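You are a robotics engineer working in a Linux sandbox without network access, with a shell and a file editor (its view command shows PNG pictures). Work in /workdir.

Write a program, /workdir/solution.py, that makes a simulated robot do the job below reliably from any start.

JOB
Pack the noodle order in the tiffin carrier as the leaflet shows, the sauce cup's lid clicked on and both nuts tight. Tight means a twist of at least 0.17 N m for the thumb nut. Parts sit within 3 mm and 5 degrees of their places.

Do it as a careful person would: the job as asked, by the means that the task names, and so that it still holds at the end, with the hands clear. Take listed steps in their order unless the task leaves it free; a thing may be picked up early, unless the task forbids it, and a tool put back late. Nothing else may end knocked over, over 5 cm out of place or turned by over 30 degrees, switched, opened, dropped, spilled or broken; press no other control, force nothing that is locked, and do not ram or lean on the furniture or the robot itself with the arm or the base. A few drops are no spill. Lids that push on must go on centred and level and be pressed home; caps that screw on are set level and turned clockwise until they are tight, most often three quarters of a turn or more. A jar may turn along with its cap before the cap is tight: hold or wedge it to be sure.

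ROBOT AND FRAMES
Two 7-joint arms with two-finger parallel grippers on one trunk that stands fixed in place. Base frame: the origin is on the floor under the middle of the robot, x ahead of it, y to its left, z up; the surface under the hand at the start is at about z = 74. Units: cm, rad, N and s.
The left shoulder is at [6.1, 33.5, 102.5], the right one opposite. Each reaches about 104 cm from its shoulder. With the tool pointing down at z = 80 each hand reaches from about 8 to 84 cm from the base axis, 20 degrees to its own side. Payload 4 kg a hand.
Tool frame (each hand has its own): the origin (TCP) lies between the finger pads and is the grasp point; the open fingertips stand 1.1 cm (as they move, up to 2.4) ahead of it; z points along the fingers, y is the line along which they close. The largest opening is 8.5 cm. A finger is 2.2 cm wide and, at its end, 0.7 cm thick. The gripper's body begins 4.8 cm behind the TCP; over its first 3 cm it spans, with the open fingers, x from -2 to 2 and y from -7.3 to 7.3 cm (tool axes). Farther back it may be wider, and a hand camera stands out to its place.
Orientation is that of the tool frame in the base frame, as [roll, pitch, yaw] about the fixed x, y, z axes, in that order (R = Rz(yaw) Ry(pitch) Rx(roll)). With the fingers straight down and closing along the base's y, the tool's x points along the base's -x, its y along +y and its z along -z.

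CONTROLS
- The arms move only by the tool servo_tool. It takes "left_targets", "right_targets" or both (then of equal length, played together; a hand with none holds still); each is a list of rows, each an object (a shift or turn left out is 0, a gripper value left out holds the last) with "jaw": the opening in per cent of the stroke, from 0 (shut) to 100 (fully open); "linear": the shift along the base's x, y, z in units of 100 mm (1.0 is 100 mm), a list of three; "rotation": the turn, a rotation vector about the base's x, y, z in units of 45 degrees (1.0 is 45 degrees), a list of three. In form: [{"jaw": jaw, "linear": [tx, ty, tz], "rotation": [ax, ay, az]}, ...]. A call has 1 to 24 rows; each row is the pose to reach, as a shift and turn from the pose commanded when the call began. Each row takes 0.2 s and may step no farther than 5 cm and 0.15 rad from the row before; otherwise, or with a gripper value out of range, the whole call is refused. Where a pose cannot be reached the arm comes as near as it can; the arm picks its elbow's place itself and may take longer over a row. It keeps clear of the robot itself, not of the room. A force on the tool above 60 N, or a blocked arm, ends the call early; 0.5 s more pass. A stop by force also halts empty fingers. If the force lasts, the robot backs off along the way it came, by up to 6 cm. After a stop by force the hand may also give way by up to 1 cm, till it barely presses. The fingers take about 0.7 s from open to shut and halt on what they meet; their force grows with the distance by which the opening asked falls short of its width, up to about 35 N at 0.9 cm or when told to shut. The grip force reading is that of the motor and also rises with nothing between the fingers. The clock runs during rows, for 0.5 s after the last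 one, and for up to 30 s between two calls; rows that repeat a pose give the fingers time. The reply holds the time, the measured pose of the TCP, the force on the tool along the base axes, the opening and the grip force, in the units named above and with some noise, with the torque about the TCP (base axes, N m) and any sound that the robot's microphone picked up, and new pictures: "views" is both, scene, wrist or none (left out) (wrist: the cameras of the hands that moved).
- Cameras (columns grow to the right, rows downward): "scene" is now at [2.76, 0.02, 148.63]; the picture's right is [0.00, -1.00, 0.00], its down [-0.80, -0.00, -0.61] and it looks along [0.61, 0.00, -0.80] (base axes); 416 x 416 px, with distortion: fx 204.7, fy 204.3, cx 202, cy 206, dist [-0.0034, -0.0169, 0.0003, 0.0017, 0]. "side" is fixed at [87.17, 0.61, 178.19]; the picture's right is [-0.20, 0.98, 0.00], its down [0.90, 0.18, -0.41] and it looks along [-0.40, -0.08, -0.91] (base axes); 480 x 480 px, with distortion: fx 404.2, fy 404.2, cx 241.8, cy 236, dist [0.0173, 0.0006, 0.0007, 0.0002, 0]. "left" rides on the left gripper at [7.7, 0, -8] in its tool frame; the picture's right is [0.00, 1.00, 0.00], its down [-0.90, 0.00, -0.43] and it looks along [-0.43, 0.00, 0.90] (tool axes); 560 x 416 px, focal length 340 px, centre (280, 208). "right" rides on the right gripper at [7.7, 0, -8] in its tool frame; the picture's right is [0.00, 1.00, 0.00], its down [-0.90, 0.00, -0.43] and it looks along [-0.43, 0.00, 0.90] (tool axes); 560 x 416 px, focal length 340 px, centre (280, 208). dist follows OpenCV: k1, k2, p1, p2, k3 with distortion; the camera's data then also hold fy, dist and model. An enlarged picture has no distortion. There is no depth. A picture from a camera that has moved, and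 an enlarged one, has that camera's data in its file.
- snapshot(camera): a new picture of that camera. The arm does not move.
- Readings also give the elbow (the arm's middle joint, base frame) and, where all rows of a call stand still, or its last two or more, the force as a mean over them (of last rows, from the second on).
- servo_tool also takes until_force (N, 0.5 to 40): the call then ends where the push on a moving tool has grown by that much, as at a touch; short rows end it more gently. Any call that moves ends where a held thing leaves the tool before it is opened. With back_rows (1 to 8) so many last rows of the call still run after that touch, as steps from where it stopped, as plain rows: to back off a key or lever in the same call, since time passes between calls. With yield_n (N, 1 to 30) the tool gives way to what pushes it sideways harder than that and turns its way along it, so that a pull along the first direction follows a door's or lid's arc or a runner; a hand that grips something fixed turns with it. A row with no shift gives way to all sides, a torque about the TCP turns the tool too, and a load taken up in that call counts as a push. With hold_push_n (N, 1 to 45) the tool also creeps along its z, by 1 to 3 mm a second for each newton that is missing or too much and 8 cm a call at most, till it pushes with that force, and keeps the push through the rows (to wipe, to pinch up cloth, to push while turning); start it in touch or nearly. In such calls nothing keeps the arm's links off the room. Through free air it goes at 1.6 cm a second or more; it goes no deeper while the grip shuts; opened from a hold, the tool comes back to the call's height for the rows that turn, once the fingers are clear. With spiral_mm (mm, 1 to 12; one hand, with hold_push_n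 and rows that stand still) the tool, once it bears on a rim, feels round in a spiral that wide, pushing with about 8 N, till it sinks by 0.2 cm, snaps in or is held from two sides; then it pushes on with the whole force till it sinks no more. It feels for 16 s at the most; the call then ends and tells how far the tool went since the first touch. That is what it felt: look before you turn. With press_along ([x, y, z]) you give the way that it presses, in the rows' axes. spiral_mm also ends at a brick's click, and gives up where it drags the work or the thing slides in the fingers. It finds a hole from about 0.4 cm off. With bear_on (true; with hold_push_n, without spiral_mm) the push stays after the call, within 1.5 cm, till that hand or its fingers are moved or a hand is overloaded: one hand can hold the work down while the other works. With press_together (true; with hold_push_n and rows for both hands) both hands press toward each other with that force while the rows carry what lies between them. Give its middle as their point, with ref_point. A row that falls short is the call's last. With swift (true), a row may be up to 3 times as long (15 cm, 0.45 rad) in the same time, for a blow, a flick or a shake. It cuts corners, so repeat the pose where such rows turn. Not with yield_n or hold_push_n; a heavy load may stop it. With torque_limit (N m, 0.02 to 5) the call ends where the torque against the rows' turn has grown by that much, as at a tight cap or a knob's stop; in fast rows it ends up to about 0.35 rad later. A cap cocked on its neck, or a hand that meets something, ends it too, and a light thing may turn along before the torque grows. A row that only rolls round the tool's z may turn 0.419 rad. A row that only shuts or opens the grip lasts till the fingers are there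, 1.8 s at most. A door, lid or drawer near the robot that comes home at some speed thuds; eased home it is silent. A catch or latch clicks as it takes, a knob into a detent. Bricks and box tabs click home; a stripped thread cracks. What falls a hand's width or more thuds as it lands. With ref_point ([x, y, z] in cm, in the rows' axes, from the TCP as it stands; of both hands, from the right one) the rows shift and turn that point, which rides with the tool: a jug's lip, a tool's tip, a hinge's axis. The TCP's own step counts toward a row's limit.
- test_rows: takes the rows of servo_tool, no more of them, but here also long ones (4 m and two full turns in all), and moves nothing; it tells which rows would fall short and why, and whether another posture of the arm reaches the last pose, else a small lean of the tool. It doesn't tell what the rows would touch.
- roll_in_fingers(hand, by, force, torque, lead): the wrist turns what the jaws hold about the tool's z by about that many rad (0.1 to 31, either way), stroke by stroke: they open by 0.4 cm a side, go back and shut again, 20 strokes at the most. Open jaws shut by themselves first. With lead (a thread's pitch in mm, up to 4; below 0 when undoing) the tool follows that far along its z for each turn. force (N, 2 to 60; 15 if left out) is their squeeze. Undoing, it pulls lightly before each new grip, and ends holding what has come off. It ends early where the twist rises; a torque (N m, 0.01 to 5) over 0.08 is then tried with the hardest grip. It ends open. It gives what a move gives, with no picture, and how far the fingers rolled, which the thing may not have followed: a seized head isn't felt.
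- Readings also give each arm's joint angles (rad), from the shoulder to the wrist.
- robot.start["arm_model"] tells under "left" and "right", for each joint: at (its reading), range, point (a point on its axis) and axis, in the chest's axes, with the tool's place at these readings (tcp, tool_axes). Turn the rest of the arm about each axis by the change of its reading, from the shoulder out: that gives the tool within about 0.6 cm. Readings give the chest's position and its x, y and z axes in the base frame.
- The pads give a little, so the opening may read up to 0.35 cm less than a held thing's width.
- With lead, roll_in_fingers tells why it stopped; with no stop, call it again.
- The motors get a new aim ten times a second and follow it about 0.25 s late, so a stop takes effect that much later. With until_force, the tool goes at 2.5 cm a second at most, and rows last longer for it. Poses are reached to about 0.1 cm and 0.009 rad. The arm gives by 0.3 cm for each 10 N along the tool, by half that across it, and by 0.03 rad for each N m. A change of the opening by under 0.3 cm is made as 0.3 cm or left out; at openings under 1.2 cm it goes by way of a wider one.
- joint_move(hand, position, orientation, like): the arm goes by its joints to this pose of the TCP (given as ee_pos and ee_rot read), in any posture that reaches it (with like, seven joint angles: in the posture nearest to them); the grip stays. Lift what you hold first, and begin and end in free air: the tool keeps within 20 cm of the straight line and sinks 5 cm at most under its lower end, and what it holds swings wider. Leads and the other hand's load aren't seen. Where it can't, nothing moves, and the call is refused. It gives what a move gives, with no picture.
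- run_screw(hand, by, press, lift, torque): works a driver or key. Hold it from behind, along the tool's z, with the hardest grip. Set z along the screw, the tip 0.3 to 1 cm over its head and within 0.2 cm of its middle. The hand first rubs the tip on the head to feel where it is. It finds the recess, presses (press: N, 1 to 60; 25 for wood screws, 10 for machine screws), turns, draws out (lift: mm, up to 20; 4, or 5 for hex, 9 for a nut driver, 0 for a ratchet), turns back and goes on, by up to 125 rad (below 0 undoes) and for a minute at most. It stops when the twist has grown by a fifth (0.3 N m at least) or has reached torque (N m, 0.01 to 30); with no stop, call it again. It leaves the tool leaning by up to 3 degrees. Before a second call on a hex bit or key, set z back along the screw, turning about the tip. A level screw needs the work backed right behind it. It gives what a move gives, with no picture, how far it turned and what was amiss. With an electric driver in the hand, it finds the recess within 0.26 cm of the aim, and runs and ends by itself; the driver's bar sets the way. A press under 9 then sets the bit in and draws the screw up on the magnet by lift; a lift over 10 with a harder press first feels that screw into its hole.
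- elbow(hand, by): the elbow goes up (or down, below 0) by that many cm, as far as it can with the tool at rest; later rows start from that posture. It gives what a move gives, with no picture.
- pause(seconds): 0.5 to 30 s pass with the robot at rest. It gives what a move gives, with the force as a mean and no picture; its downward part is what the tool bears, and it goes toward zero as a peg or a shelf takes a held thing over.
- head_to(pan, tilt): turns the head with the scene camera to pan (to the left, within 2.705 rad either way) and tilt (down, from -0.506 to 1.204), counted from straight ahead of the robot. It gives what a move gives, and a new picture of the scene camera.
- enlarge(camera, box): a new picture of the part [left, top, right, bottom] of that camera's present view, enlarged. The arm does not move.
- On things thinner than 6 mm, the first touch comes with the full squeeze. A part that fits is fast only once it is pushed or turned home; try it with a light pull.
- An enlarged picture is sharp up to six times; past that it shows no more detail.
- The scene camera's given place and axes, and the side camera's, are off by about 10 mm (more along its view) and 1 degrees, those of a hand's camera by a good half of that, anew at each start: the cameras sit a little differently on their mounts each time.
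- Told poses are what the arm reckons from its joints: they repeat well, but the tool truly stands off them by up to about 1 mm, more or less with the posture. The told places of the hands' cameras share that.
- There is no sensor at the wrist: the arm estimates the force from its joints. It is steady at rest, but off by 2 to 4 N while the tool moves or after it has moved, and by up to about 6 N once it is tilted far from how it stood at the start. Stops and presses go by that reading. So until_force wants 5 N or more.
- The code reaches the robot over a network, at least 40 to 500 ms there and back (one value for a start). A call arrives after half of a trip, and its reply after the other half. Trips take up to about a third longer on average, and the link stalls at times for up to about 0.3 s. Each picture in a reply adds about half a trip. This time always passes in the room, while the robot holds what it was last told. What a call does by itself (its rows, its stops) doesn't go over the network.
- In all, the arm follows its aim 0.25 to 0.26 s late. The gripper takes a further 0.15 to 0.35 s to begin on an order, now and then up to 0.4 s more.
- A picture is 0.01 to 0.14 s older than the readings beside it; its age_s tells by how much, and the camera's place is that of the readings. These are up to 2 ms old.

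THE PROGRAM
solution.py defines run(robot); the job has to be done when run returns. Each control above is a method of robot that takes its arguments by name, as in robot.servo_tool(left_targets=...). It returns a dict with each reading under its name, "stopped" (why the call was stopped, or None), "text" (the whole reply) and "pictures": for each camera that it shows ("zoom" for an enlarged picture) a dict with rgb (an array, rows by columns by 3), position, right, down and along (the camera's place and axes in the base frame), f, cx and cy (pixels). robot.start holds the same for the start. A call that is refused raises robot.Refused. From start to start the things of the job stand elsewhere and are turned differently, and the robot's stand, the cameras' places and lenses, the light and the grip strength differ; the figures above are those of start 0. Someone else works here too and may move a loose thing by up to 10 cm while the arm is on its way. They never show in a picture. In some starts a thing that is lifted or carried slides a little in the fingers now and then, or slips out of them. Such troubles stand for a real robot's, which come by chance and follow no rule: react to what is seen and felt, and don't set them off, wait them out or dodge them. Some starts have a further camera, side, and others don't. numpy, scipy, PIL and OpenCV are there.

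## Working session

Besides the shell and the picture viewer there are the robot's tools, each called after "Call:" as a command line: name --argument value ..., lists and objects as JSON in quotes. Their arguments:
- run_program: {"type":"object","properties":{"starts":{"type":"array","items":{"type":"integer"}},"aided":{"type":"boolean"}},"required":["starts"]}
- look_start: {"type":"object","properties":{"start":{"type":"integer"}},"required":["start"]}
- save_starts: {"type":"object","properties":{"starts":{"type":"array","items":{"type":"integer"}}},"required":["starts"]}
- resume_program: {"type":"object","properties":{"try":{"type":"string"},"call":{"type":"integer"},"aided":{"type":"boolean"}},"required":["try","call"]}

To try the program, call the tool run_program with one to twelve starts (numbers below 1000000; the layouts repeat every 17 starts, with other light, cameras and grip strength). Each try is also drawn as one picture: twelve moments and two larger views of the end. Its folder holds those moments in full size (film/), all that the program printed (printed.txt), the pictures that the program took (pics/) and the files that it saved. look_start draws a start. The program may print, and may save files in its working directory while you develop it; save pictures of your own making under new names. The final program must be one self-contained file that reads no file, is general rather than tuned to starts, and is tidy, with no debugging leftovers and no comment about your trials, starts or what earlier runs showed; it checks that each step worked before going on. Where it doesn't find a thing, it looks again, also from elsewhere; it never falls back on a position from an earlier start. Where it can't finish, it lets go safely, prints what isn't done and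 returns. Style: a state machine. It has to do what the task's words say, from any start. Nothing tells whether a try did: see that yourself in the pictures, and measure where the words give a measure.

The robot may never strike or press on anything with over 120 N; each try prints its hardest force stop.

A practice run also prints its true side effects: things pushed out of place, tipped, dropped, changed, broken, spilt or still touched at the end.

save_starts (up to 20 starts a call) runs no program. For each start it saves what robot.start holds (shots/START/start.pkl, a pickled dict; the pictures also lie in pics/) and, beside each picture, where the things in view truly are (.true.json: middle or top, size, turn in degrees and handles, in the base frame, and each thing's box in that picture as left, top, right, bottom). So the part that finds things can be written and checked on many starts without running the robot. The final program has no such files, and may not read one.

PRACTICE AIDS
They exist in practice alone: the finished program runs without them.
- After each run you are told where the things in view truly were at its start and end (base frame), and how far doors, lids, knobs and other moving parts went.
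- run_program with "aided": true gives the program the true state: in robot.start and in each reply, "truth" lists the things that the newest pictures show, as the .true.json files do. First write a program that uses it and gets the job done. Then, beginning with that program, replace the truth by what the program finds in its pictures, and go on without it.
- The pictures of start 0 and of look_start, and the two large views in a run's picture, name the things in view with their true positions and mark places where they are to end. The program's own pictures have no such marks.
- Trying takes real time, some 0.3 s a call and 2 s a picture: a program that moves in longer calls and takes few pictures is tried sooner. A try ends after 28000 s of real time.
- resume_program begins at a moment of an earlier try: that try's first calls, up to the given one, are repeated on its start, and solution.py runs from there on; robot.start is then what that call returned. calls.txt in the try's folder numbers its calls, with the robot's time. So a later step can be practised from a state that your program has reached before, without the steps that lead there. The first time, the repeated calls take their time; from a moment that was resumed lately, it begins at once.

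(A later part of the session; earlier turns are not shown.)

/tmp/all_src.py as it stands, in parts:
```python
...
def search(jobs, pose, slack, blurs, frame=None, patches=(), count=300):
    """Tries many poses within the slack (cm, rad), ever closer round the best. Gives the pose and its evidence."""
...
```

Call:
run_program --starts '[35,36,37,39,42,43,44,45,46,48,49,51]' --aided true

```text
start 35: the program ran to its end; ended at 1492 s after 758 calls; force stops 0; side effects: none; picture: runs/031_start35/film.png
truly, at the start (base frame, cm): tiffin frame middle [61.9, -5.2, 83.6], turned -93.0 degrees; green tin middle [43.9, 29.1, 76.6], turned -113.0 degrees; yellow tin middle [60.0, -25.5, 76.6], turned -78.0 degrees; red tin middle [62.5, 15.4, 76.6], turned -64.0 degrees; meatball skewer middle [37.1, 12.1, 75.3], turned -79.0 degrees; noodle nest middle [51.1, -5.8, 75.9], turned -116.0 degrees; chilli sauce cup middle [52.0, -41.3, 75.4], turned -110.0 degrees; tiffin lid middle [44.4, -24.6, 75.2], turned 158.0 degrees; carrying handle middle [65.4, 33.6, 77.5], turned 31.0 degrees; cup lid middle [75.4, -33.5, 74.5], turned 173.0 degrees; thumb nut middle [76.4, -41.6, 74.7], turned 109.0 degrees; thumb nut middle [67.8, -37.7, 74.7], turned -28.0 degrees; serving board middle [45.8, 0.6, 74.4], turned -94.0 degrees; handle board middle [28.7, -69.3, 81.3], turned -90.0 degrees
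truly, at the end (base frame, cm): tiffin frame middle [62.1, -5.4, 83.6], turned -94.0 degrees; green tin middle [62.1, -5.5, 77.4], turned -94.0 degrees; yellow tin middle [62.1, -5.4, 82.2], turned 86.0 degrees; red tin middle [62.1, -5.4, 87.0], turned 86.0 degrees; meatball skewer middle [62.2, -5.4, 76.8], turned -93.0 degrees; noodle nest middle [62.1, -5.5, 81.7], turned -133.0 degrees; chilli sauce cup middle [62.2, -5.4, 86.5], turned -83.0 degrees; tiffin lid middle [62.1, -5.4, 90.2], turned 153.0 degrees; carrying handle middle [62.1, -5.4, 93.4], turned 86.0 degrees; cup lid middle [62.1, -5.4, 87.8], turned -145.0 degrees; thumb nut middle [62.5, 1.4, 92.7], turned -120.0 degrees; thumb nut middle [61.6, -12.1, 92.7], turned 149.0 degrees; handle board middle [28.7, -69.3, 81.3], turned -90.0 degrees; table number middle [23.7, -69.3, 79.3], turned -90.0 degrees; tomato sauce bottle middle [13.0, -61.3, 81.0], turned -90.0 degrees; slotted stand middle [26.5, -69.3, 76.0], turned -90.0 degrees
TIGHTEN: the frame is not where it was
TIGHTEN: the frame is not where it was
TIGHTEN: the frame is not where it was
TIGHTEN: the frame is not where it was
The order is packed and both nuts are tight.

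start 36: the program ran to its end; ended at 1565 s after 858 calls; force stops 0; side effects: none; picture: runs/031_start36/film.png
truly, at the start (base frame, cm): tiffin frame middle [73.5, -10.9, 83.6], turned -19.0 degrees; green tin middle [55.1, 16.7, 76.6], turned 7.0 degrees; yellow tin middle [73.9, -28.9, 76.6], turned -91.0 degrees; red tin middle [71.9, 7.6, 76.6], turned -81.0 degrees; meatball skewer middle [48.3, -23.2, 75.3], turned 89.0 degrees; noodle nest middle [55.1, -13.2, 76.2], turned -31.0 degrees; chilli sauce cup middle [60.1, -48.8, 75.4], turned 62.0 degrees; tiffin lid middle [58.5, -27.5, 75.2], turned -9.0 degrees; carrying handle middle [64.8, 35.6, 77.5], turned 45.0 degrees; cup lid middle [72.1, -42.4, 74.5], turned -81.0 degrees; thumb nut middle [83.0, -50.1, 74.7], turned 47.0 degrees; thumb nut middle [56.9, -37.6, 74.7], turned 84.0 degrees; serving board middle [55.0, -2.9, 74.4], turned -106.0 degrees
truly, at the end (base frame, cm): tiffin frame middle [65.4, -6.9, 83.6], turned -73.0 degrees; green tin middle [65.3, -6.9, 77.4], turned -72.0 degrees; yellow tin middle [65.4, -6.8, 82.2], turned -73.0 degrees; red tin middle [65.4, -6.9, 87.0], turned -73.0 degrees; meatball skewer middle [65.2, -6.8, 76.8], turned 107.0 degrees; noodle nest middle [65.3, -6.8, 81.7], turned -59.0 degrees; chilli sauce cup middle [65.5, -6.8, 86.5], turned 48.0 degrees; tiffin lid middle [65.4, -6.8, 90.2], turned 41.0 degrees; carrying handle middle [65.4, -6.9, 93.4], turned -73.0 degrees; cup lid middle [65.5, -6.8, 87.7], turned -94.0 degrees; thumb nut middle [63.4, -0.4, 92.8], turned 27.0 degrees; thumb nut middle [67.3, -13.5, 92.6], turned 52.0 degrees; tomato sauce bottle middle [23.0, -66.3, 81.0], turned -90.0 degrees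; handle board middle [38.7, -74.3, 81.3], turned -90.0 degrees; table number middle [33.7, -74.3, 79.3], turned -90.0 degrees; slotted stand middle [36.5, -74.3, 76.0], turned -90.0 degrees
TAKE: the noodle nest is not where it was
SET_IN: a part slipped out of the right hand
TIGHTEN: the frame is not where it was
TIGHTEN: the frame is not where it was
TIGHTEN: the frame is not where it was
TIGHTEN: the frame is not where it was
The order is packed and both nuts are tight.

start 37: the program ran to its end; ended at 1332 s after 714 calls; force stops 0; side effects: none; picture: runs/031_start37/film.png
truly, at the start (base frame, cm): tiffin frame middle [63.3, -3.6, 83.6], turned -118.0 degrees; green tin middle [44.8, 26.5, 76.6], turned 5.0 degrees; yellow tin middle [66.8, -25.3, 76.6], turned -96.0 degrees; red tin middle [64.9, 16.8, 76.6], turned -106.0 degrees; meatball skewer middle [47.4, 9.2, 76.1], turned 13.0 degrees; noodle nest middle [37.5, -2.9, 75.9], turned -135.0 degrees; chilli sauce cup middle [45.5, -36.8, 75.4], turned 172.0 degrees; tiffin lid middle [51.9, -22.5, 75.2], turned -24.0 degrees; carrying handle middle [59.0, 35.9, 77.5], turned 77.0 degrees; cup lid middle [53.6, -40.7, 74.5], turned 22.0 degrees; thumb nut middle [39.5, -35.7, 74.7], turned 24.0 degrees; thumb nut middle [64.2, -41.7, 74.7], turned -133.0 degrees; serving board middle [43.5, 0.5, 74.4], turned -91.0 degrees
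truly, at the end (base frame, cm): tiffin frame middle [58.1, -2.9, 83.6], turned -104.0 degrees; green tin middle [58.2, -2.9, 77.4], turned 76.0 degrees; yellow tin middle [58.2, -2.8, 82.2], turned -104.0 degrees; red tin middle [58.1, -2.9, 87.0], turned -104.0 degrees; meatball skewer middle [58.2, -2.8, 76.8], turned 75.0 degrees; noodle nest middle [58.1, -2.8, 81.7], turned -118.0 degrees; chilli sauce cup middle [58.3, -2.9, 86.5], turned -172.0 degrees; tiffin lid middle [58.2, -2.9, 90.2], turned -8.0 degrees; carrying handle middle [58.2, -3.0, 93.5], turned 76.0 degrees; cup lid middle [58.3, -2.9, 87.8], turned 37.0 degrees; thumb nut middle [56.5, -9.5, 92.8], turned -173.0 degrees; thumb nut middle [59.8, 3.7, 92.8], turned 158.0 degrees; handle board middle [28.7, -69.3, 81.3], turned -90.0 degrees; table number middle [23.7, -69.3, 79.3], turned -90.0 degrees; tomato sauce bottle middle [13.0, -61.3, 81.0], turned -90.0 degrees; slotted stand middle [26.5, -69.3, 76.0], turned -90.0 degrees
TIGHTEN: the frame is not where it was
TIGHTEN: the frame is not where it was
TIGHTEN: the frame is not where it was
TIGHTEN: the frame is not where it was
The order is packed and both nuts are tight.

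start 39: the program ran to its end; ended at 1610 s after 813 calls; force stops 0; side effects: none; picture: runs/031_start39/film.png
truly, at the start (base frame, cm): tiffin frame middle [66.2, -4.5, 83.6], turned -167.0 degrees; green tin middle [53.0, 21.5, 76.6], turned 91.0 degrees; yellow tin middle [69.6, -26.0, 76.6], turned -80.0 degrees; red tin middle [70.5, 19.0, 76.6], turned -66.0 degrees; meatball skewer middle [46.5, 3.3, 76.1], turned -171.0 degrees; noodle nest middle [50.3, -11.1, 76.2], turned -91.0 degrees; chilli sauce cup middle [49.3, -38.1, 75.4], turned 16.0 degrees; tiffin lid middle [54.2, -24.6, 75.2], turned -80.0 degrees; carrying handle middle [56.8, 39.8, 77.5], turned 135.0 degrees; cup lid middle [90.3, -31.9, 74.5], turned 71.0 degrees; thumb nut middle [56.1, -40.6, 74.7], turned 112.0 degrees; thumb nut middle [67.5, -37.9, 74.7], turned 164.0 degrees; serving board middle [49.8, -1.1, 74.4], turned -97.0 degrees; leaflet middle [92.3, -1.8, 87.3], turned -86.0 degrees
truly, at the end (base frame, cm): tiffin frame middle [62.6, -6.5, 83.6], turned -92.0 degrees; green tin middle [62.6, -6.5, 77.4], turned 88.0 degrees; yellow tin middle [62.6, -6.4, 82.2], turned -92.0 degrees; red tin middle [62.6, -6.6, 87.0], turned -92.0 degrees; meatball skewer middle [62.6, -6.4, 76.8], turned -92.0 degrees; noodle nest middle [62.5, -6.5, 81.7], turned -94.0 degrees; chilli sauce cup middle [62.5, -6.7, 86.5], turned 18.0 degrees; tiffin lid middle [62.5, -6.5, 90.2], turned -82.0 degrees; carrying handle middle [62.7, -6.6, 93.5], turned 88.0 degrees; cup lid middle [62.5, -6.6, 87.8], turned 54.0 degrees; thumb nut middle [62.9, 0.3, 92.8], turned 51.0 degrees; thumb nut middle [62.3, -13.3, 92.8], turned -32.0 degrees; handle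 board middle [33.7, -69.3, 81.3], turned -90.0 degrees; tomato sauce bottle middle [18.0, -61.3, 81.0], turned -90.0 degrees; table number middle [28.7, -69.3, 79.3], turned -90.0 degrees; slotted stand middle [31.5, -69.3, 76.0], turned -90.0 degrees
THREAD: a part slipped out of the left hand
SET_IN: a part slipped out of the right hand
TAKE: the second nut is not where it was
TIGHTEN: the frame is not where it was
TIGHTEN: the frame is not where it was
TIGHTEN: the frame is not where it was
TIGHTEN: the frame is not where it was
The order is packed and both nuts are tight.

start 42: the program ran to its end; ended at 1479 s after 760 calls; force stops 0; side effects: none; picture: runs/031_start42/film.png
truly, at the start (base frame, cm): tiffin frame middle [63.2, 4.1, 83.6], turned 177.0 degrees; green tin middle [46.0, 16.9, 76.6], turned -91.0 degrees; yellow tin middle [65.4, -24.5, 76.6], turned 94.0 degrees; red tin middle [68.4, 27.0, 76.6], turned -55.0 degrees; meatball skewer middle [37.3, -4.8, 75.3], turned 79.0 degrees; noodle nest middle [55.9, -8.7, 75.4], turned 173.0 degrees; chilli sauce cup middle [39.7, -41.5, 75.4], turned -47.0 degrees; tiffin lid middle [44.4, -22.5, 75.2], turned -146.0 degrees; carrying handle middle [49.4, 35.4, 77.5], turned 100.0 degrees; cup lid middle [64.4, -40.4, 74.5], turned -125.0 degrees; thumb nut middle [54.9, -19.4, 74.7], turned 171.0 degrees; thumb nut middle [50.0, -34.2, 74.7], turned -144.0 degrees; serving board middle [44.0, -3.0, 74.4], turned -90.0 degrees
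truly, at the end (base frame, cm): tiffin frame middle [56.6, 4.8, 83.6], turned 107.0 degrees; green tin middle [56.6, 4.8, 77.4], turned -73.0 degrees; yellow tin middle [56.6, 4.8, 82.2], turned 107.0 degrees; red tin middle [56.7, 4.9, 87.0], turned -73.0 degrees; meatball skewer middle [56.4, 4.9, 76.8], turned 107.0 degrees; noodle nest middle [56.5, 4.8, 81.7], turned -124.0 degrees; chilli sauce cup middle [56.7, 4.8, 86.5], turned -60.0 degrees; tiffin lid middle [56.7, 4.9, 90.2], turned -159.0 degrees; carrying handle middle [56.7, 4.8, 93.4], turned 107.0 degrees; cup lid middle [56.8, 4.8, 87.8], turned -138.0 degrees; thumb nut middle [54.6, 11.3, 92.8], turned 151.0 degrees; thumb nut middle [58.6, -1.7, 92.7], turned 39.0 degrees; handle board middle [28.7, -69.3, 81.3], turned -90.0 degrees; table number middle [23.7, -69.3, 79.3], turned -90.0 degrees; tomato sauce bottle middle [13.0, -61.3, 81.0], turned -90.0 degrees; slotted stand middle [26.5, -69.3, 76.0], turned -90.0 degrees
TAKE: the green tin is not where it was
TIGHTEN: the frame is not where it was
TIGHTEN: the frame is not where it was
TIGHTEN: the frame is not where it was
The order is packed and both nuts are tight.

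start 43: the program ran to its end; ended at 1526 s after 799 calls; force stops 0; side effects: none; picture: runs/031_start43/film.png
truly, at the start (base frame, cm): tiffin frame middle [60.0, 1.7, 83.6], turned 108.0 degrees; green tin middle [46.9, 20.9, 76.6], turned -157.0 degrees; yellow tin middle [64.7, -25.5, 76.6], turned -79.0 degrees; red tin middle [66.3, 25.7, 76.6], turned 77.0 degrees; meatball skewer middle [40.9, 3.3, 76.0], turned 156.0 degrees; noodle nest middle [41.3, -31.7, 75.4], turned -178.0 degrees; chilli sauce cup middle [52.5, -35.1, 75.4], turned -115.0 degrees; tiffin lid middle [45.1, -19.2, 75.2], turned 0.0 degrees; carrying handle middle [50.1, 38.5, 77.5], turned 136.0 degrees; cup lid middle [81.4, -30.0, 74.5], turned -179.0 degrees; thumb nut middle [74.8, -40.2, 74.7], turned -174.0 degrees; thumb nut middle [57.9, -13.5, 74.7], turned -72.0 degrees; serving board middle [45.1, -1.4, 74.4], turned -95.0 degrees; leaflet middle [86.4, -0.7, 87.3], turned -95.0 degrees
truly, at the end (base frame, cm): tiffin frame middle [60.1, 1.7, 83.6], turned 107.0 degrees; green tin middle [60.1, 1.7, 77.4], turned 107.0 degrees; yellow tin middle [60.1, 1.7, 82.2], turned -73.0 degrees; red tin middle [60.1, 1.7, 87.0], turned -73.0 degrees; meatball skewer middle [60.1, 1.9, 76.8], turned 107.0 degrees; noodle nest middle [60.2, 4.2, 81.8], turned 158.0 degrees; chilli sauce cup middle [60.5, 2.8, 86.5], turned -130.0 degrees; tiffin lid middle [60.1, 1.7, 90.2], turned -10.0 degrees; carrying handle middle [60.1, 1.6, 93.4], turned 106.0 degrees; cup lid middle [60.6, 2.8, 87.9], turned 107.0 degrees; thumb nut middle [62.1, -4.8, 92.6], turned 147.0 degrees; thumb nut middle [58.2, 8.2, 92.8], turned 155.0 degrees; handle board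 middle [28.7, -69.3, 81.3], turned -90.0 degrees; table number middle [23.7, -69.3, 79.3], turned -90.0 degrees; tomato sauce bottle middle [13.0, -61.3, 81.0], turned -90.0 degrees; slotted stand middle [26.5, -69.3, 76.0], turned -90.0 degrees
SET_IN: a part slipped out of the right hand
SET_DOWN: a part slipped out of the right hand
TIGHTEN: the frame is not where it was
TIGHTEN: the frame is not where it was
TIGHTEN: the frame is not where it was
TIGHTEN: the frame is not where it was
The order is packed and both nuts are tight.

start 44: the program crashed; ended at 675 s after 394 calls; force stops 0; side effects: none; picture: runs/031_start44/film.png
truly, at the start (base frame, cm): tiffin frame middle [68.0, -3.7, 83.6], turned -106.0 degrees; green tin middle [49.9, 19.3, 76.6], turned -89.0 degrees; yellow tin middle [67.3, -24.4, 76.6], turned -87.0 degrees; red tin middle [68.7, 17.4, 76.6], turned -103.0 degrees; meatball skewer middle [44.4, 4.3, 76.1], turned 41.0 degrees; noodle nest middle [48.4, -10.4, 76.2], turned 81.0 degrees; chilli sauce cup middle [45.3, -42.8, 75.4], turned -47.0 degrees; tiffin lid middle [52.4, -22.1, 75.2], turned -79.0 degrees; carrying handle middle [53.6, 32.7, 77.5], turned 18.0 degrees; cup lid middle [63.6, -41.6, 74.5], turned 50.0 degrees; thumb nut middle [83.1, -39.4, 74.7], turned -165.0 degrees; thumb nut middle [56.6, -31.7, 74.7], turned 168.0 degrees; serving board middle [47.9, -1.5, 74.4], turned -90.0 degrees; handle board middle [33.7, -69.3, 81.3], turned -90.0 degrees
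truly, at the end (base frame, cm): tiffin frame middle [62.6, -4.3, 83.6], turned -77.0 degrees; green tin middle [62.7, -4.3, 77.4], turned -77.0 degrees; yellow tin middle [62.7, -4.3, 82.2], turned -76.0 degrees; red tin middle [62.7, -4.3, 87.0], turned -77.0 degrees; meatball skewer middle [62.8, -4.3, 76.8], turned 103.0 degrees; noodle nest middle [62.7, -4.3, 81.7], turned 80.0 degrees; chilli sauce cup middle [62.8, -4.3, 86.5], turned -63.0 degrees; tiffin lid middle [62.8, -4.3, 90.2], turned -96.0 degrees; carrying handle middle [62.7, -4.3, 93.4], turned -77.0 degrees; cup lid middle [62.8, -4.3, 87.7], turned 33.0 degrees; thumb nut middle [61.1, 2.3, 93.0], turned 8.0 degrees; thumb nut middle [64.2, -10.9, 93.3], turned 112.0 degrees; serving board middle [47.9, -1.5, 74.4], turned -90.0 degrees; leaflet middle [91.4, -10.6, 87.3], turned -80.0 degrees
Traceback (most recent call last):
  File "solution.py", line 2117, in run
    Job(robot).run()
    ~~~~~~~~~~~~~~^^
  File "solution.py", line 1535, in run
    state = getattr(self, state.value)()
  File "solution.py", line 2063, in tighten
    self.sight_nut(turner, NUT_GRIP, across + SWING)
    ~~~~~~~~~~~~~~^^^^^^^^^^^^^^^^^^^^^^^^^^^^^^^^^^
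  File "solution.py", line 1663, in sight_nut
    pose = self.match(NUT, nut.pose, (0.15, 0.15, 0.06, 0, 0, 0), first, arm.zoom(nut.points(), 30))
  File "solution.py", line 1632, in match
    dbg('   match %.2f' % share, found, 'moved', found.p - pose.p, np.degrees(rotvec_of(found.R @ pose.R.T)))  #D
                                                                              ~~~~~~~~~^^^^^^^^^^^^^^^^^^^^
  File "solution.py", line 80, in rotvec_of
    return Rotation.from_matrix(R).as_rotvec()
           ~~~~~~~~~~~~~~~~~~~~^^^
  File "scipy/spatial/transform/_rotation.pyx", line 1143, in scipy.spatial.transform._rotation.Rotation.from_matrix
ValueError: Non-positive determinant (left-handed or null coordinate frame) in rotation matrix 0: [[0.   0.   0.  ]
 [0.   0.   0.  ]
 [0.   0.   1.25]].

start 45: the program ran to its end; ended at 557 s after 225 calls; force stops 0; side effects: tf meatballs broken; picture: runs/031_start45/film.png
truly, at the start (base frame, cm): tiffin frame middle [59.6, -2.5, 83.6], turned 25.0 degrees; green tin middle [48.6, 21.4, 76.6], turned 149.0 degrees; yellow tin middle [60.4, -24.4, 76.6], turned -102.0 degrees; red tin middle [74.2, 28.1, 76.6], turned 17.0 degrees; meatball skewer middle [44.7, -10.1, 76.1], turned 97.0 degrees; noodle nest middle [36.9, -12.3, 76.0], turned -16.0 degrees; chilli sauce cup middle [43.0, -40.7, 75.4], turned 111.0 degrees; tiffin lid middle [44.5, -26.1, 75.2], turned 9.0 degrees; carrying handle middle [53.9, 41.9, 77.5], turned 141.0 degrees; cup lid middle [57.2, -39.3, 74.5], turned -146.0 degrees; thumb nut middle [50.1, -40.5, 74.7], turned 64.0 degrees; thumb nut middle [77.0, -28.2, 74.7], turned 173.0 degrees; serving board middle [42.3, -3.1, 74.4], turned -90.0 degrees
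truly, at the end (base frame, cm): tiffin frame middle [57.8, -1.0, 83.6], turned 89.0 degrees; green tin middle [57.8, -1.0, 77.4], turned -91.0 degrees; yellow tin middle [60.4, -24.4, 76.6], turned -102.0 degrees; red tin middle [74.2, 28.1, 76.6], turned 17.0 degrees; meatball skewer middle [57.7, -1.3, 76.8], turned 88.0 degrees; noodle nest middle [36.9, -12.3, 76.0], turned -16.0 degrees; chilli sauce cup middle [43.0, -40.7, 75.4], turned 111.0 degrees; tiffin lid middle [44.5, -26.1, 75.2], turned 9.0 degrees; carrying handle middle [53.9, 41.9, 77.5], turned 141.0 degrees; cup lid middle [57.2, -39.3, 74.5], turned -146.0 degrees; thumb nut middle [50.1, -40.5, 74.7], turned 64.0 degrees; thumb nut middle [77.0, -28.2, 74.7], turned 173.0 degrees; handle board middle [28.7, -69.3, 81.3], turned -90.0 degrees; table number middle [23.7, -69.3, 79.3], turned -90.0 degrees; tomato sauce bottle middle [13.0, -61.3, 81.0], turned -90.0 degrees; slotted stand middle [26.5, -69.3, 76.0], turned -90.0 degrees
CHECK: the frame is not where it was
CHECK: the frame is not where it was
CHECK: the frame is not where it was
Not done: skewer in the green tin (it lies off its place); yellow tin on the rods; noodle nest in the yellow tin; red tin on the rods; sauce cup in the red tin; cup lid on the cup; cup lid clicked on; tiffin lid on the red tin; handle on the rods; nut on the left rod; nut on the right rod; left nut run down; right nut tight; left nut tight

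start 46: the program ran to its end; ended at 1741 s after 837 calls; force stops 0; side effects: none; picture: runs/031_start46/film.png
truly, at the start (base frame, cm): tiffin frame middle [65.3, -11.1, 83.6], turned 20.0 degrees; green tin middle [50.8, 12.5, 76.6], turned -149.0 degrees; yellow tin middle [67.2, -29.4, 76.6], turned -93.0 degrees; red tin middle [68.8, 12.3, 76.6], turned 84.0 degrees; meatball skewer middle [48.5, -10.7, 76.1], turned -7.0 degrees; noodle nest middle [58.0, -42.0, 75.4], turned 85.0 degrees; chilli sauce cup middle [68.8, -45.4, 75.4], turned -99.0 degrees; tiffin lid middle [49.5, -30.7, 75.2], turned -104.0 degrees; carrying handle middle [83.0, 26.3, 77.5], turned -173.0 degrees; cup lid middle [48.5, -45.0, 74.5], turned 14.0 degrees; thumb nut middle [83.2, -48.3, 74.7], turned 48.0 degrees; thumb nut middle [85.5, -39.0, 74.7], turned -27.0 degrees; serving board middle [48.6, -8.2, 74.4], turned -94.0 degrees
truly, at the end (base frame, cm): tiffin frame middle [62.5, -6.6, 83.6], turned 89.0 degrees; green tin middle [62.6, -6.5, 77.4], turned 89.0 degrees; yellow tin middle [62.5, -6.6, 82.2], turned 90.0 degrees; red tin middle [62.6, -6.6, 87.0], turned 89.0 degrees; meatball skewer middle [62.7, -6.6, 76.8], turned -90.0 degrees; noodle nest middle [62.9, -6.5, 81.7], turned 54.0 degrees; chilli sauce cup middle [63.0, -6.4, 86.5], turned -40.0 degrees; tiffin lid middle [62.6, -6.7, 90.2], turned -105.0 degrees; carrying handle middle [62.6, -6.5, 93.4], turned 89.0 degrees; cup lid middle [63.1, -6.4, 87.8], turned -18.0 degrees; thumb nut middle [62.5, -13.4, 92.7], turned 36.0 degrees; thumb nut middle [62.6, 0.2, 92.7], turned 20.0 degrees; tomato sauce bottle middle [18.0, -66.3, 81.0], turned -90.0 degrees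; handle board middle [33.7, -74.3, 81.3], turned -90.0 degrees; table number middle [28.7, -74.3, 79.3], turned -90.0 degrees; noodle tray middle [62.0, 61.5, 74.9], turned -90.0 degrees
TAKE: the sauce cup is not where it was
TAKE: the sauce cup is not where it was
TAKE: the second nut is not where it was
TIGHTEN: the frame is not where it was
TIGHTEN: the frame is not where it was
TIGHTEN: the frame is not where it was
TIGHTEN: the frame is not where it was
The order is packed and both nuts are tight.

start 48: the program ran to its end; ended at 1815 s after 907 calls; force stops 0; side effects: none; picture: runs/031_start48/film.png
truly, at the start (base frame, cm): tiffin frame middle [61.4, -7.5, 83.6], turned -100.0 degrees; green tin middle [47.6, 18.9, 76.6], turned 82.0 degrees; yellow tin middle [62.0, -27.5, 76.6], turned 167.0 degrees; red tin middle [67.6, 30.2, 76.6], turned 179.0 degrees; meatball skewer middle [47.4, -1.2, 76.1], turned 171.0 degrees; noodle nest middle [65.2, 7.5, 75.4], turned 146.0 degrees; chilli sauce cup middle [41.0, -40.8, 75.4], turned -38.0 degrees; tiffin lid middle [44.2, -25.9, 75.2], turned -21.0 degrees; carrying handle middle [36.4, -1.0, 77.5], turned -90.0 degrees; cup lid middle [49.5, -39.8, 74.5], turned -71.0 degrees; thumb nut middle [64.9, -37.6, 74.7], turned 175.0 degrees; thumb nut middle [77.7, -41.8, 74.7], turned 32.0 degrees; serving board middle [44.0, -3.0, 74.4], turned -90.0 degrees
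truly, at the end (base frame, cm): tiffin frame middle [61.4, -7.6, 83.6], turned -107.0 degrees; green tin middle [61.5, -7.5, 77.4], turned 74.0 degrees; yellow tin middle [61.4, -7.5, 82.2], turned -107.0 degrees; red tin middle [61.3, -7.6, 87.0], turned -107.0 degrees; meatball skewer middle [62.2, -7.1, 76.8], turned -98.0 degrees; noodle nest middle [63.0, -5.6, 81.8], turned 129.0 degrees; chilli sauce cup middle [63.1, -6.0, 86.5], turned -21.0 degrees; tiffin lid middle [61.3, -7.6, 90.2], turned -42.0 degrees; carrying handle middle [61.4, -7.7, 93.4], turned 72.0 degrees; cup lid middle [63.1, -6.0, 87.8], turned -60.0 degrees; thumb nut middle [63.4, -1.1, 92.8], turned 134.0 degrees; thumb nut middle [59.4, -14.1, 92.6], turned 54.0 degrees; handle board middle [28.7, -69.3, 81.3], turned -90.0 degrees; table number middle [23.7, -69.3, 79.3], turned -90.0 degrees; tomato sauce bottle middle [13.0, -61.3, 81.0], turned -90.0 degrees; slotted stand middle [26.5, -69.3, 76.0], turned -90.0 degrees
TIGHTEN: the frame is not where it was
TIGHTEN: the frame is not where it was
TIGHTEN: the frame is not where it was
TIGHTEN: the frame is not where it was
The order is packed and both nuts are tight.

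start 49: the program ran to its end; ended at 1671 s after 808 calls; force stops 0; side effects: none; picture: runs/031_start49/film.png
truly, at the start (base frame, cm): tiffin frame middle [62.0, -7.2, 83.6], turned 11.0 degrees; green tin middle [46.8, 17.8, 76.6], turned -24.0 degrees; yellow tin middle [61.7, -24.3, 76.6], turned -85.0 degrees; red tin middle [65.9, 11.1, 76.6], turned -87.0 degrees; meatball skewer middle [40.9, 1.6, 76.1], turned 159.0 degrees; noodle nest middle [42.1, -10.7, 76.2], turned -14.0 degrees; chilli sauce cup middle [61.2, -39.5, 75.4], turned -116.0 degrees; tiffin lid middle [46.9, -24.0, 75.2], turned -79.0 degrees; carrying handle middle [51.5, 32.6, 77.5], turned -165.0 degrees; cup lid middle [73.4, -40.5, 74.5], turned 115.0 degrees; thumb nut middle [72.9, -22.0, 74.7], turned -167.0 degrees; thumb nut middle [79.0, -27.1, 74.7], turned 166.0 degrees; serving board middle [44.9, -3.8, 74.4], turned -83.0 degrees; handle board middle [28.7, -69.3, 81.3], turned -90.0 degrees
truly, at the end (base frame, cm): tiffin frame middle [58.0, -1.4, 83.6], turned 84.0 degrees; green tin middle [58.1, -1.4, 77.4], turned 84.0 degrees; yellow tin middle [58.0, -1.5, 82.2], turned 84.0 degrees; red tin middle [57.9, -1.5, 87.0], turned 84.0 degrees; meatball skewer middle [58.3, -0.9, 76.8], turned 87.0 degrees; noodle nest middle [59.2, 0.6, 81.7], turned 11.0 degrees; chilli sauce cup middle [59.6, 0.2, 86.5], turned -95.0 degrees; tiffin lid middle [58.0, -1.5, 90.2], turned -86.0 degrees; carrying handle middle [58.0, -1.5, 93.4], turned -97.0 degrees; cup lid middle [59.6, 0.1, 87.8], turned 136.0 degrees; thumb nut middle [57.3, -8.2, 92.6], turned 141.0 degrees; thumb nut middle [58.7, 5.3, 92.8], turned 104.0 degrees; handle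 board middle [28.7, -69.3, 81.3], turned -90.0 degrees; table number middle [23.7, -69.3, 79.3], turned -90.0 degrees; tomato sauce bottle middle [13.0, -61.3, 81.0], turned -90.0 degrees; slotted stand middle [26.5, -69.3, 76.0], turned -90.0 degrees
TAKE: the cup lid is not where it was
TIGHTEN: the frame is not where it was
TIGHTEN: the frame is not where it was
TIGHTEN: the frame is not where it was
TIGHTEN: the frame is not where it was
The order is packed and both nuts are tight.

start 51: the program ran to its end; ended at 1756 s after 891 calls; force stops 0; side effects: none; picture: runs/031_start51/film.png
truly, at the start (base frame, cm): tiffin frame middle [63.9, -1.0, 83.6], turned -5.0 degrees; green tin middle [43.7, 23.7, 76.6], turned 50.0 degrees; yellow tin middle [64.1, -21.3, 76.6], turned -123.0 degrees; red tin middle [64.7, 21.4, 76.6], turned -98.0 degrees; meatball skewer middle [48.7, -4.6, 76.0], turned -5.0 degrees; noodle nest middle [41.9, -14.6, 75.9], turned 68.0 degrees; chilli sauce cup middle [48.4, -38.0, 75.4], turned -62.0 degrees; tiffin lid middle [46.7, -26.6, 75.2], turned 168.0 degrees; carrying handle middle [56.7, 38.2, 77.5], turned -167.0 degrees; cup lid middle [68.6, -40.5, 74.5], turned -67.0 degrees; thumb nut middle [40.1, -41.5, 74.7], turned 150.0 degrees; thumb nut middle [50.9, -45.3, 74.7], turned -58.0 degrees; serving board middle [44.0, -3.0, 74.4], turned -90.0 degrees; leaflet middle [86.2, -12.7, 87.3], turned -87.0 degrees
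truly, at the end (base frame, cm): tiffin frame middle [58.6, 0.0, 83.6], turned -90.0 degrees; green tin middle [58.5, -0.1, 77.4], turned -90.0 degrees; yellow tin middle [58.6, -0.1, 82.2], turned 90.0 degrees; red tin middle [58.6, 0.0, 87.0], turned 91.0 degrees; meatball skewer middle [58.7, 0.0, 76.8], turned 90.0 degrees; noodle nest middle [58.5, 0.0, 81.7], turned -37.0 degrees; chilli sauce cup middle [58.6, -0.1, 86.5], turned -62.0 degrees; tiffin lid middle [58.5, 0.0, 90.2], turned 169.0 degrees; carrying handle middle [58.6, 0.0, 93.4], turned 90.0 degrees; cup lid middle [58.6, -0.1, 87.8], turned -37.0 degrees; thumb nut middle [58.6, -6.8, 92.7], turned -54.0 degrees; thumb nut middle [58.5, 6.8, 92.7], turned 163.0 degrees; handle board middle [28.7, -69.3, 81.3], turned -90.0 degrees; table number middle [23.7, -69.3, 79.3], turned -90.0 degrees; tomato sauce bottle middle [13.0, -61.3, 81.0], turned -90.0 degrees; slotted stand middle [26.5, -69.3, 76.0], turned -90.0 degrees
TIGHTEN: the frame is not where it was
TIGHTEN: the frame is not where it was
TIGHTEN: the frame is not where it was
The order is packed and both nuts are tight.
```

```bash
cd /workdir; cat > dev/tl.py <<'E'
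# compact view of the tighten phase
import re,sys
for s in sys.argv[1:]:
    print('=====',s);on=False;last=None
    for l in open('/workdir/runs/%s/log.txt'%s):
        if '== TIGHTEN' in l: on=True
        if not on: continue
        c=l.split()[0]
        if '== TIGHTEN' in l or 'SETBACK' in l: print(c,' '.join(l.split()[2:6]))
        m=re.search(r'TRUTH tiffin frame (\[.*?\]) (\S+) (\S+)',l)
        if m and m.groups()!=last: print(c,'  frame',*m.groups());last=m.groups()
        m=re.search(r' ([lr]) (\w+) +(\[.*?\]) yaw (\S+) .*F \[(.*?)\].*op (\S+)',l)
        if m:
            F=[float(x) for x in m.group(5).split()]
            if max(map(abs,F))>6 or 'heard' in l: print(c,'    ',m.group(1),m.group(3),m.group(4),F,m.group(6),*re.findall('heard: [a-z, ]*',l))
E
python3 dev/tl.py 031_start48 031_start49 031_start43 031_start46 031_start51
```

```text
===== 031_start48
399 == TIGHTEN first nut
403   frame [61.2, -7.6, 83.6] -101.0 0
467 SETBACK the frame is
478 == TIGHTEN first nut
481   frame [61.3, -7.5, 83.6] -101.0 0
544 == TIGHTEN second nut
614 SETBACK the frame is
626 == TIGHTEN second nut
699 SETBACK the frame is
709 == TIGHTEN second nut
776 SETBACK the frame is
786 == TIGHTEN second nut
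788   frame [61.3, -7.7, 83.6] -104.0 0
848   frame [61.4, -7.6, 83.6] -107.0 0
848 == TIGHTEN first nut
===== 031_start49
347 == TIGHTEN first nut
351   frame [57.9, -1.6, 83.6] 88.0 0
415 SETBACK the frame is
426 == TIGHTEN first nut
429   frame [57.8, -1.5, 83.6] 89.0 0
490 == TIGHTEN second nut
557 SETBACK the frame is
568 == TIGHTEN second nut
570   frame [57.9, -1.6, 83.6] 88.0 0
634 SETBACK the frame is
646 == TIGHTEN second nut
713 SETBACK the frame is
724 == TIGHTEN second nut
726   frame [57.8, -1.6, 83.6] 87.0 0
763   frame [58.0, -1.5, 83.6] 84.0 0
763 == TIGHTEN first nut
806   frame [58.0, -1.4, 83.6] 84.0 0
===== 031_start43
337 == TIGHTEN first nut
340   frame [59.9, 1.7, 83.6] 108.0 0
403 SETBACK the frame is
414 == TIGHTEN first nut
416   frame [59.9, 1.8, 83.6] 107.0 0
483 == TIGHTEN second nut
555 SETBACK the frame is
567 == TIGHTEN second nut
571   frame [60.0, 1.7, 83.6] 108.0 0
644 SETBACK the frame is
656 == TIGHTEN second nut
660   frame [60.1, 1.7, 83.6] 108.0 0
732 SETBACK the frame is
745 == TIGHTEN second nut
774   frame [60.1, 1.7, 83.6] 107.0 0
774 == TIGHTEN first nut
===== 031_start46
379 == TIGHTEN first nut
382   frame [62.5, -6.6, 83.6] 91.0 0
446 SETBACK the frame is
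457 == TIGHTEN first nut
524 SETBACK the frame is
535 == TIGHTEN first nut
538   frame [62.5, -6.5, 83.6] 91.0 0
569 == TIGHTEN second nut
637 SETBACK the frame is
649 == TIGHTEN second nut
651   frame [62.5, -6.5, 83.6] 90.0 0
714 SETBACK the frame is
726 == TIGHTEN second nut
728   frame [62.5, -6.6, 83.6] 90.0 0
782 == TIGHTEN first nut
835   frame [62.5, -6.6, 83.6] 89.0 0
===== 031_start51
439 == TIGHTEN first nut
442   frame [58.6, 0.1, 83.6] -87.0 0
505 SETBACK the frame is
515 == TIGHTEN first nut
517   frame [58.6, 0.2, 83.6] -88.0 0
566   frame [58.5, 0.2, 83.6] -87.0 0
566 == TIGHTEN second nut
635 SETBACK the frame is
647 == TIGHTEN second nut
651   frame [58.5, 0.1, 83.6] -88.0 0
724 SETBACK the frame is
736 == TIGHTEN second nut
740   frame [58.6, 0.1, 83.6] -88.0 0
807   frame [58.6, -0.1, 83.6] -90.0 0
807 == TIGHTEN first nut
889   frame [58.6, 0.0, 83.6] -90.0 0
```

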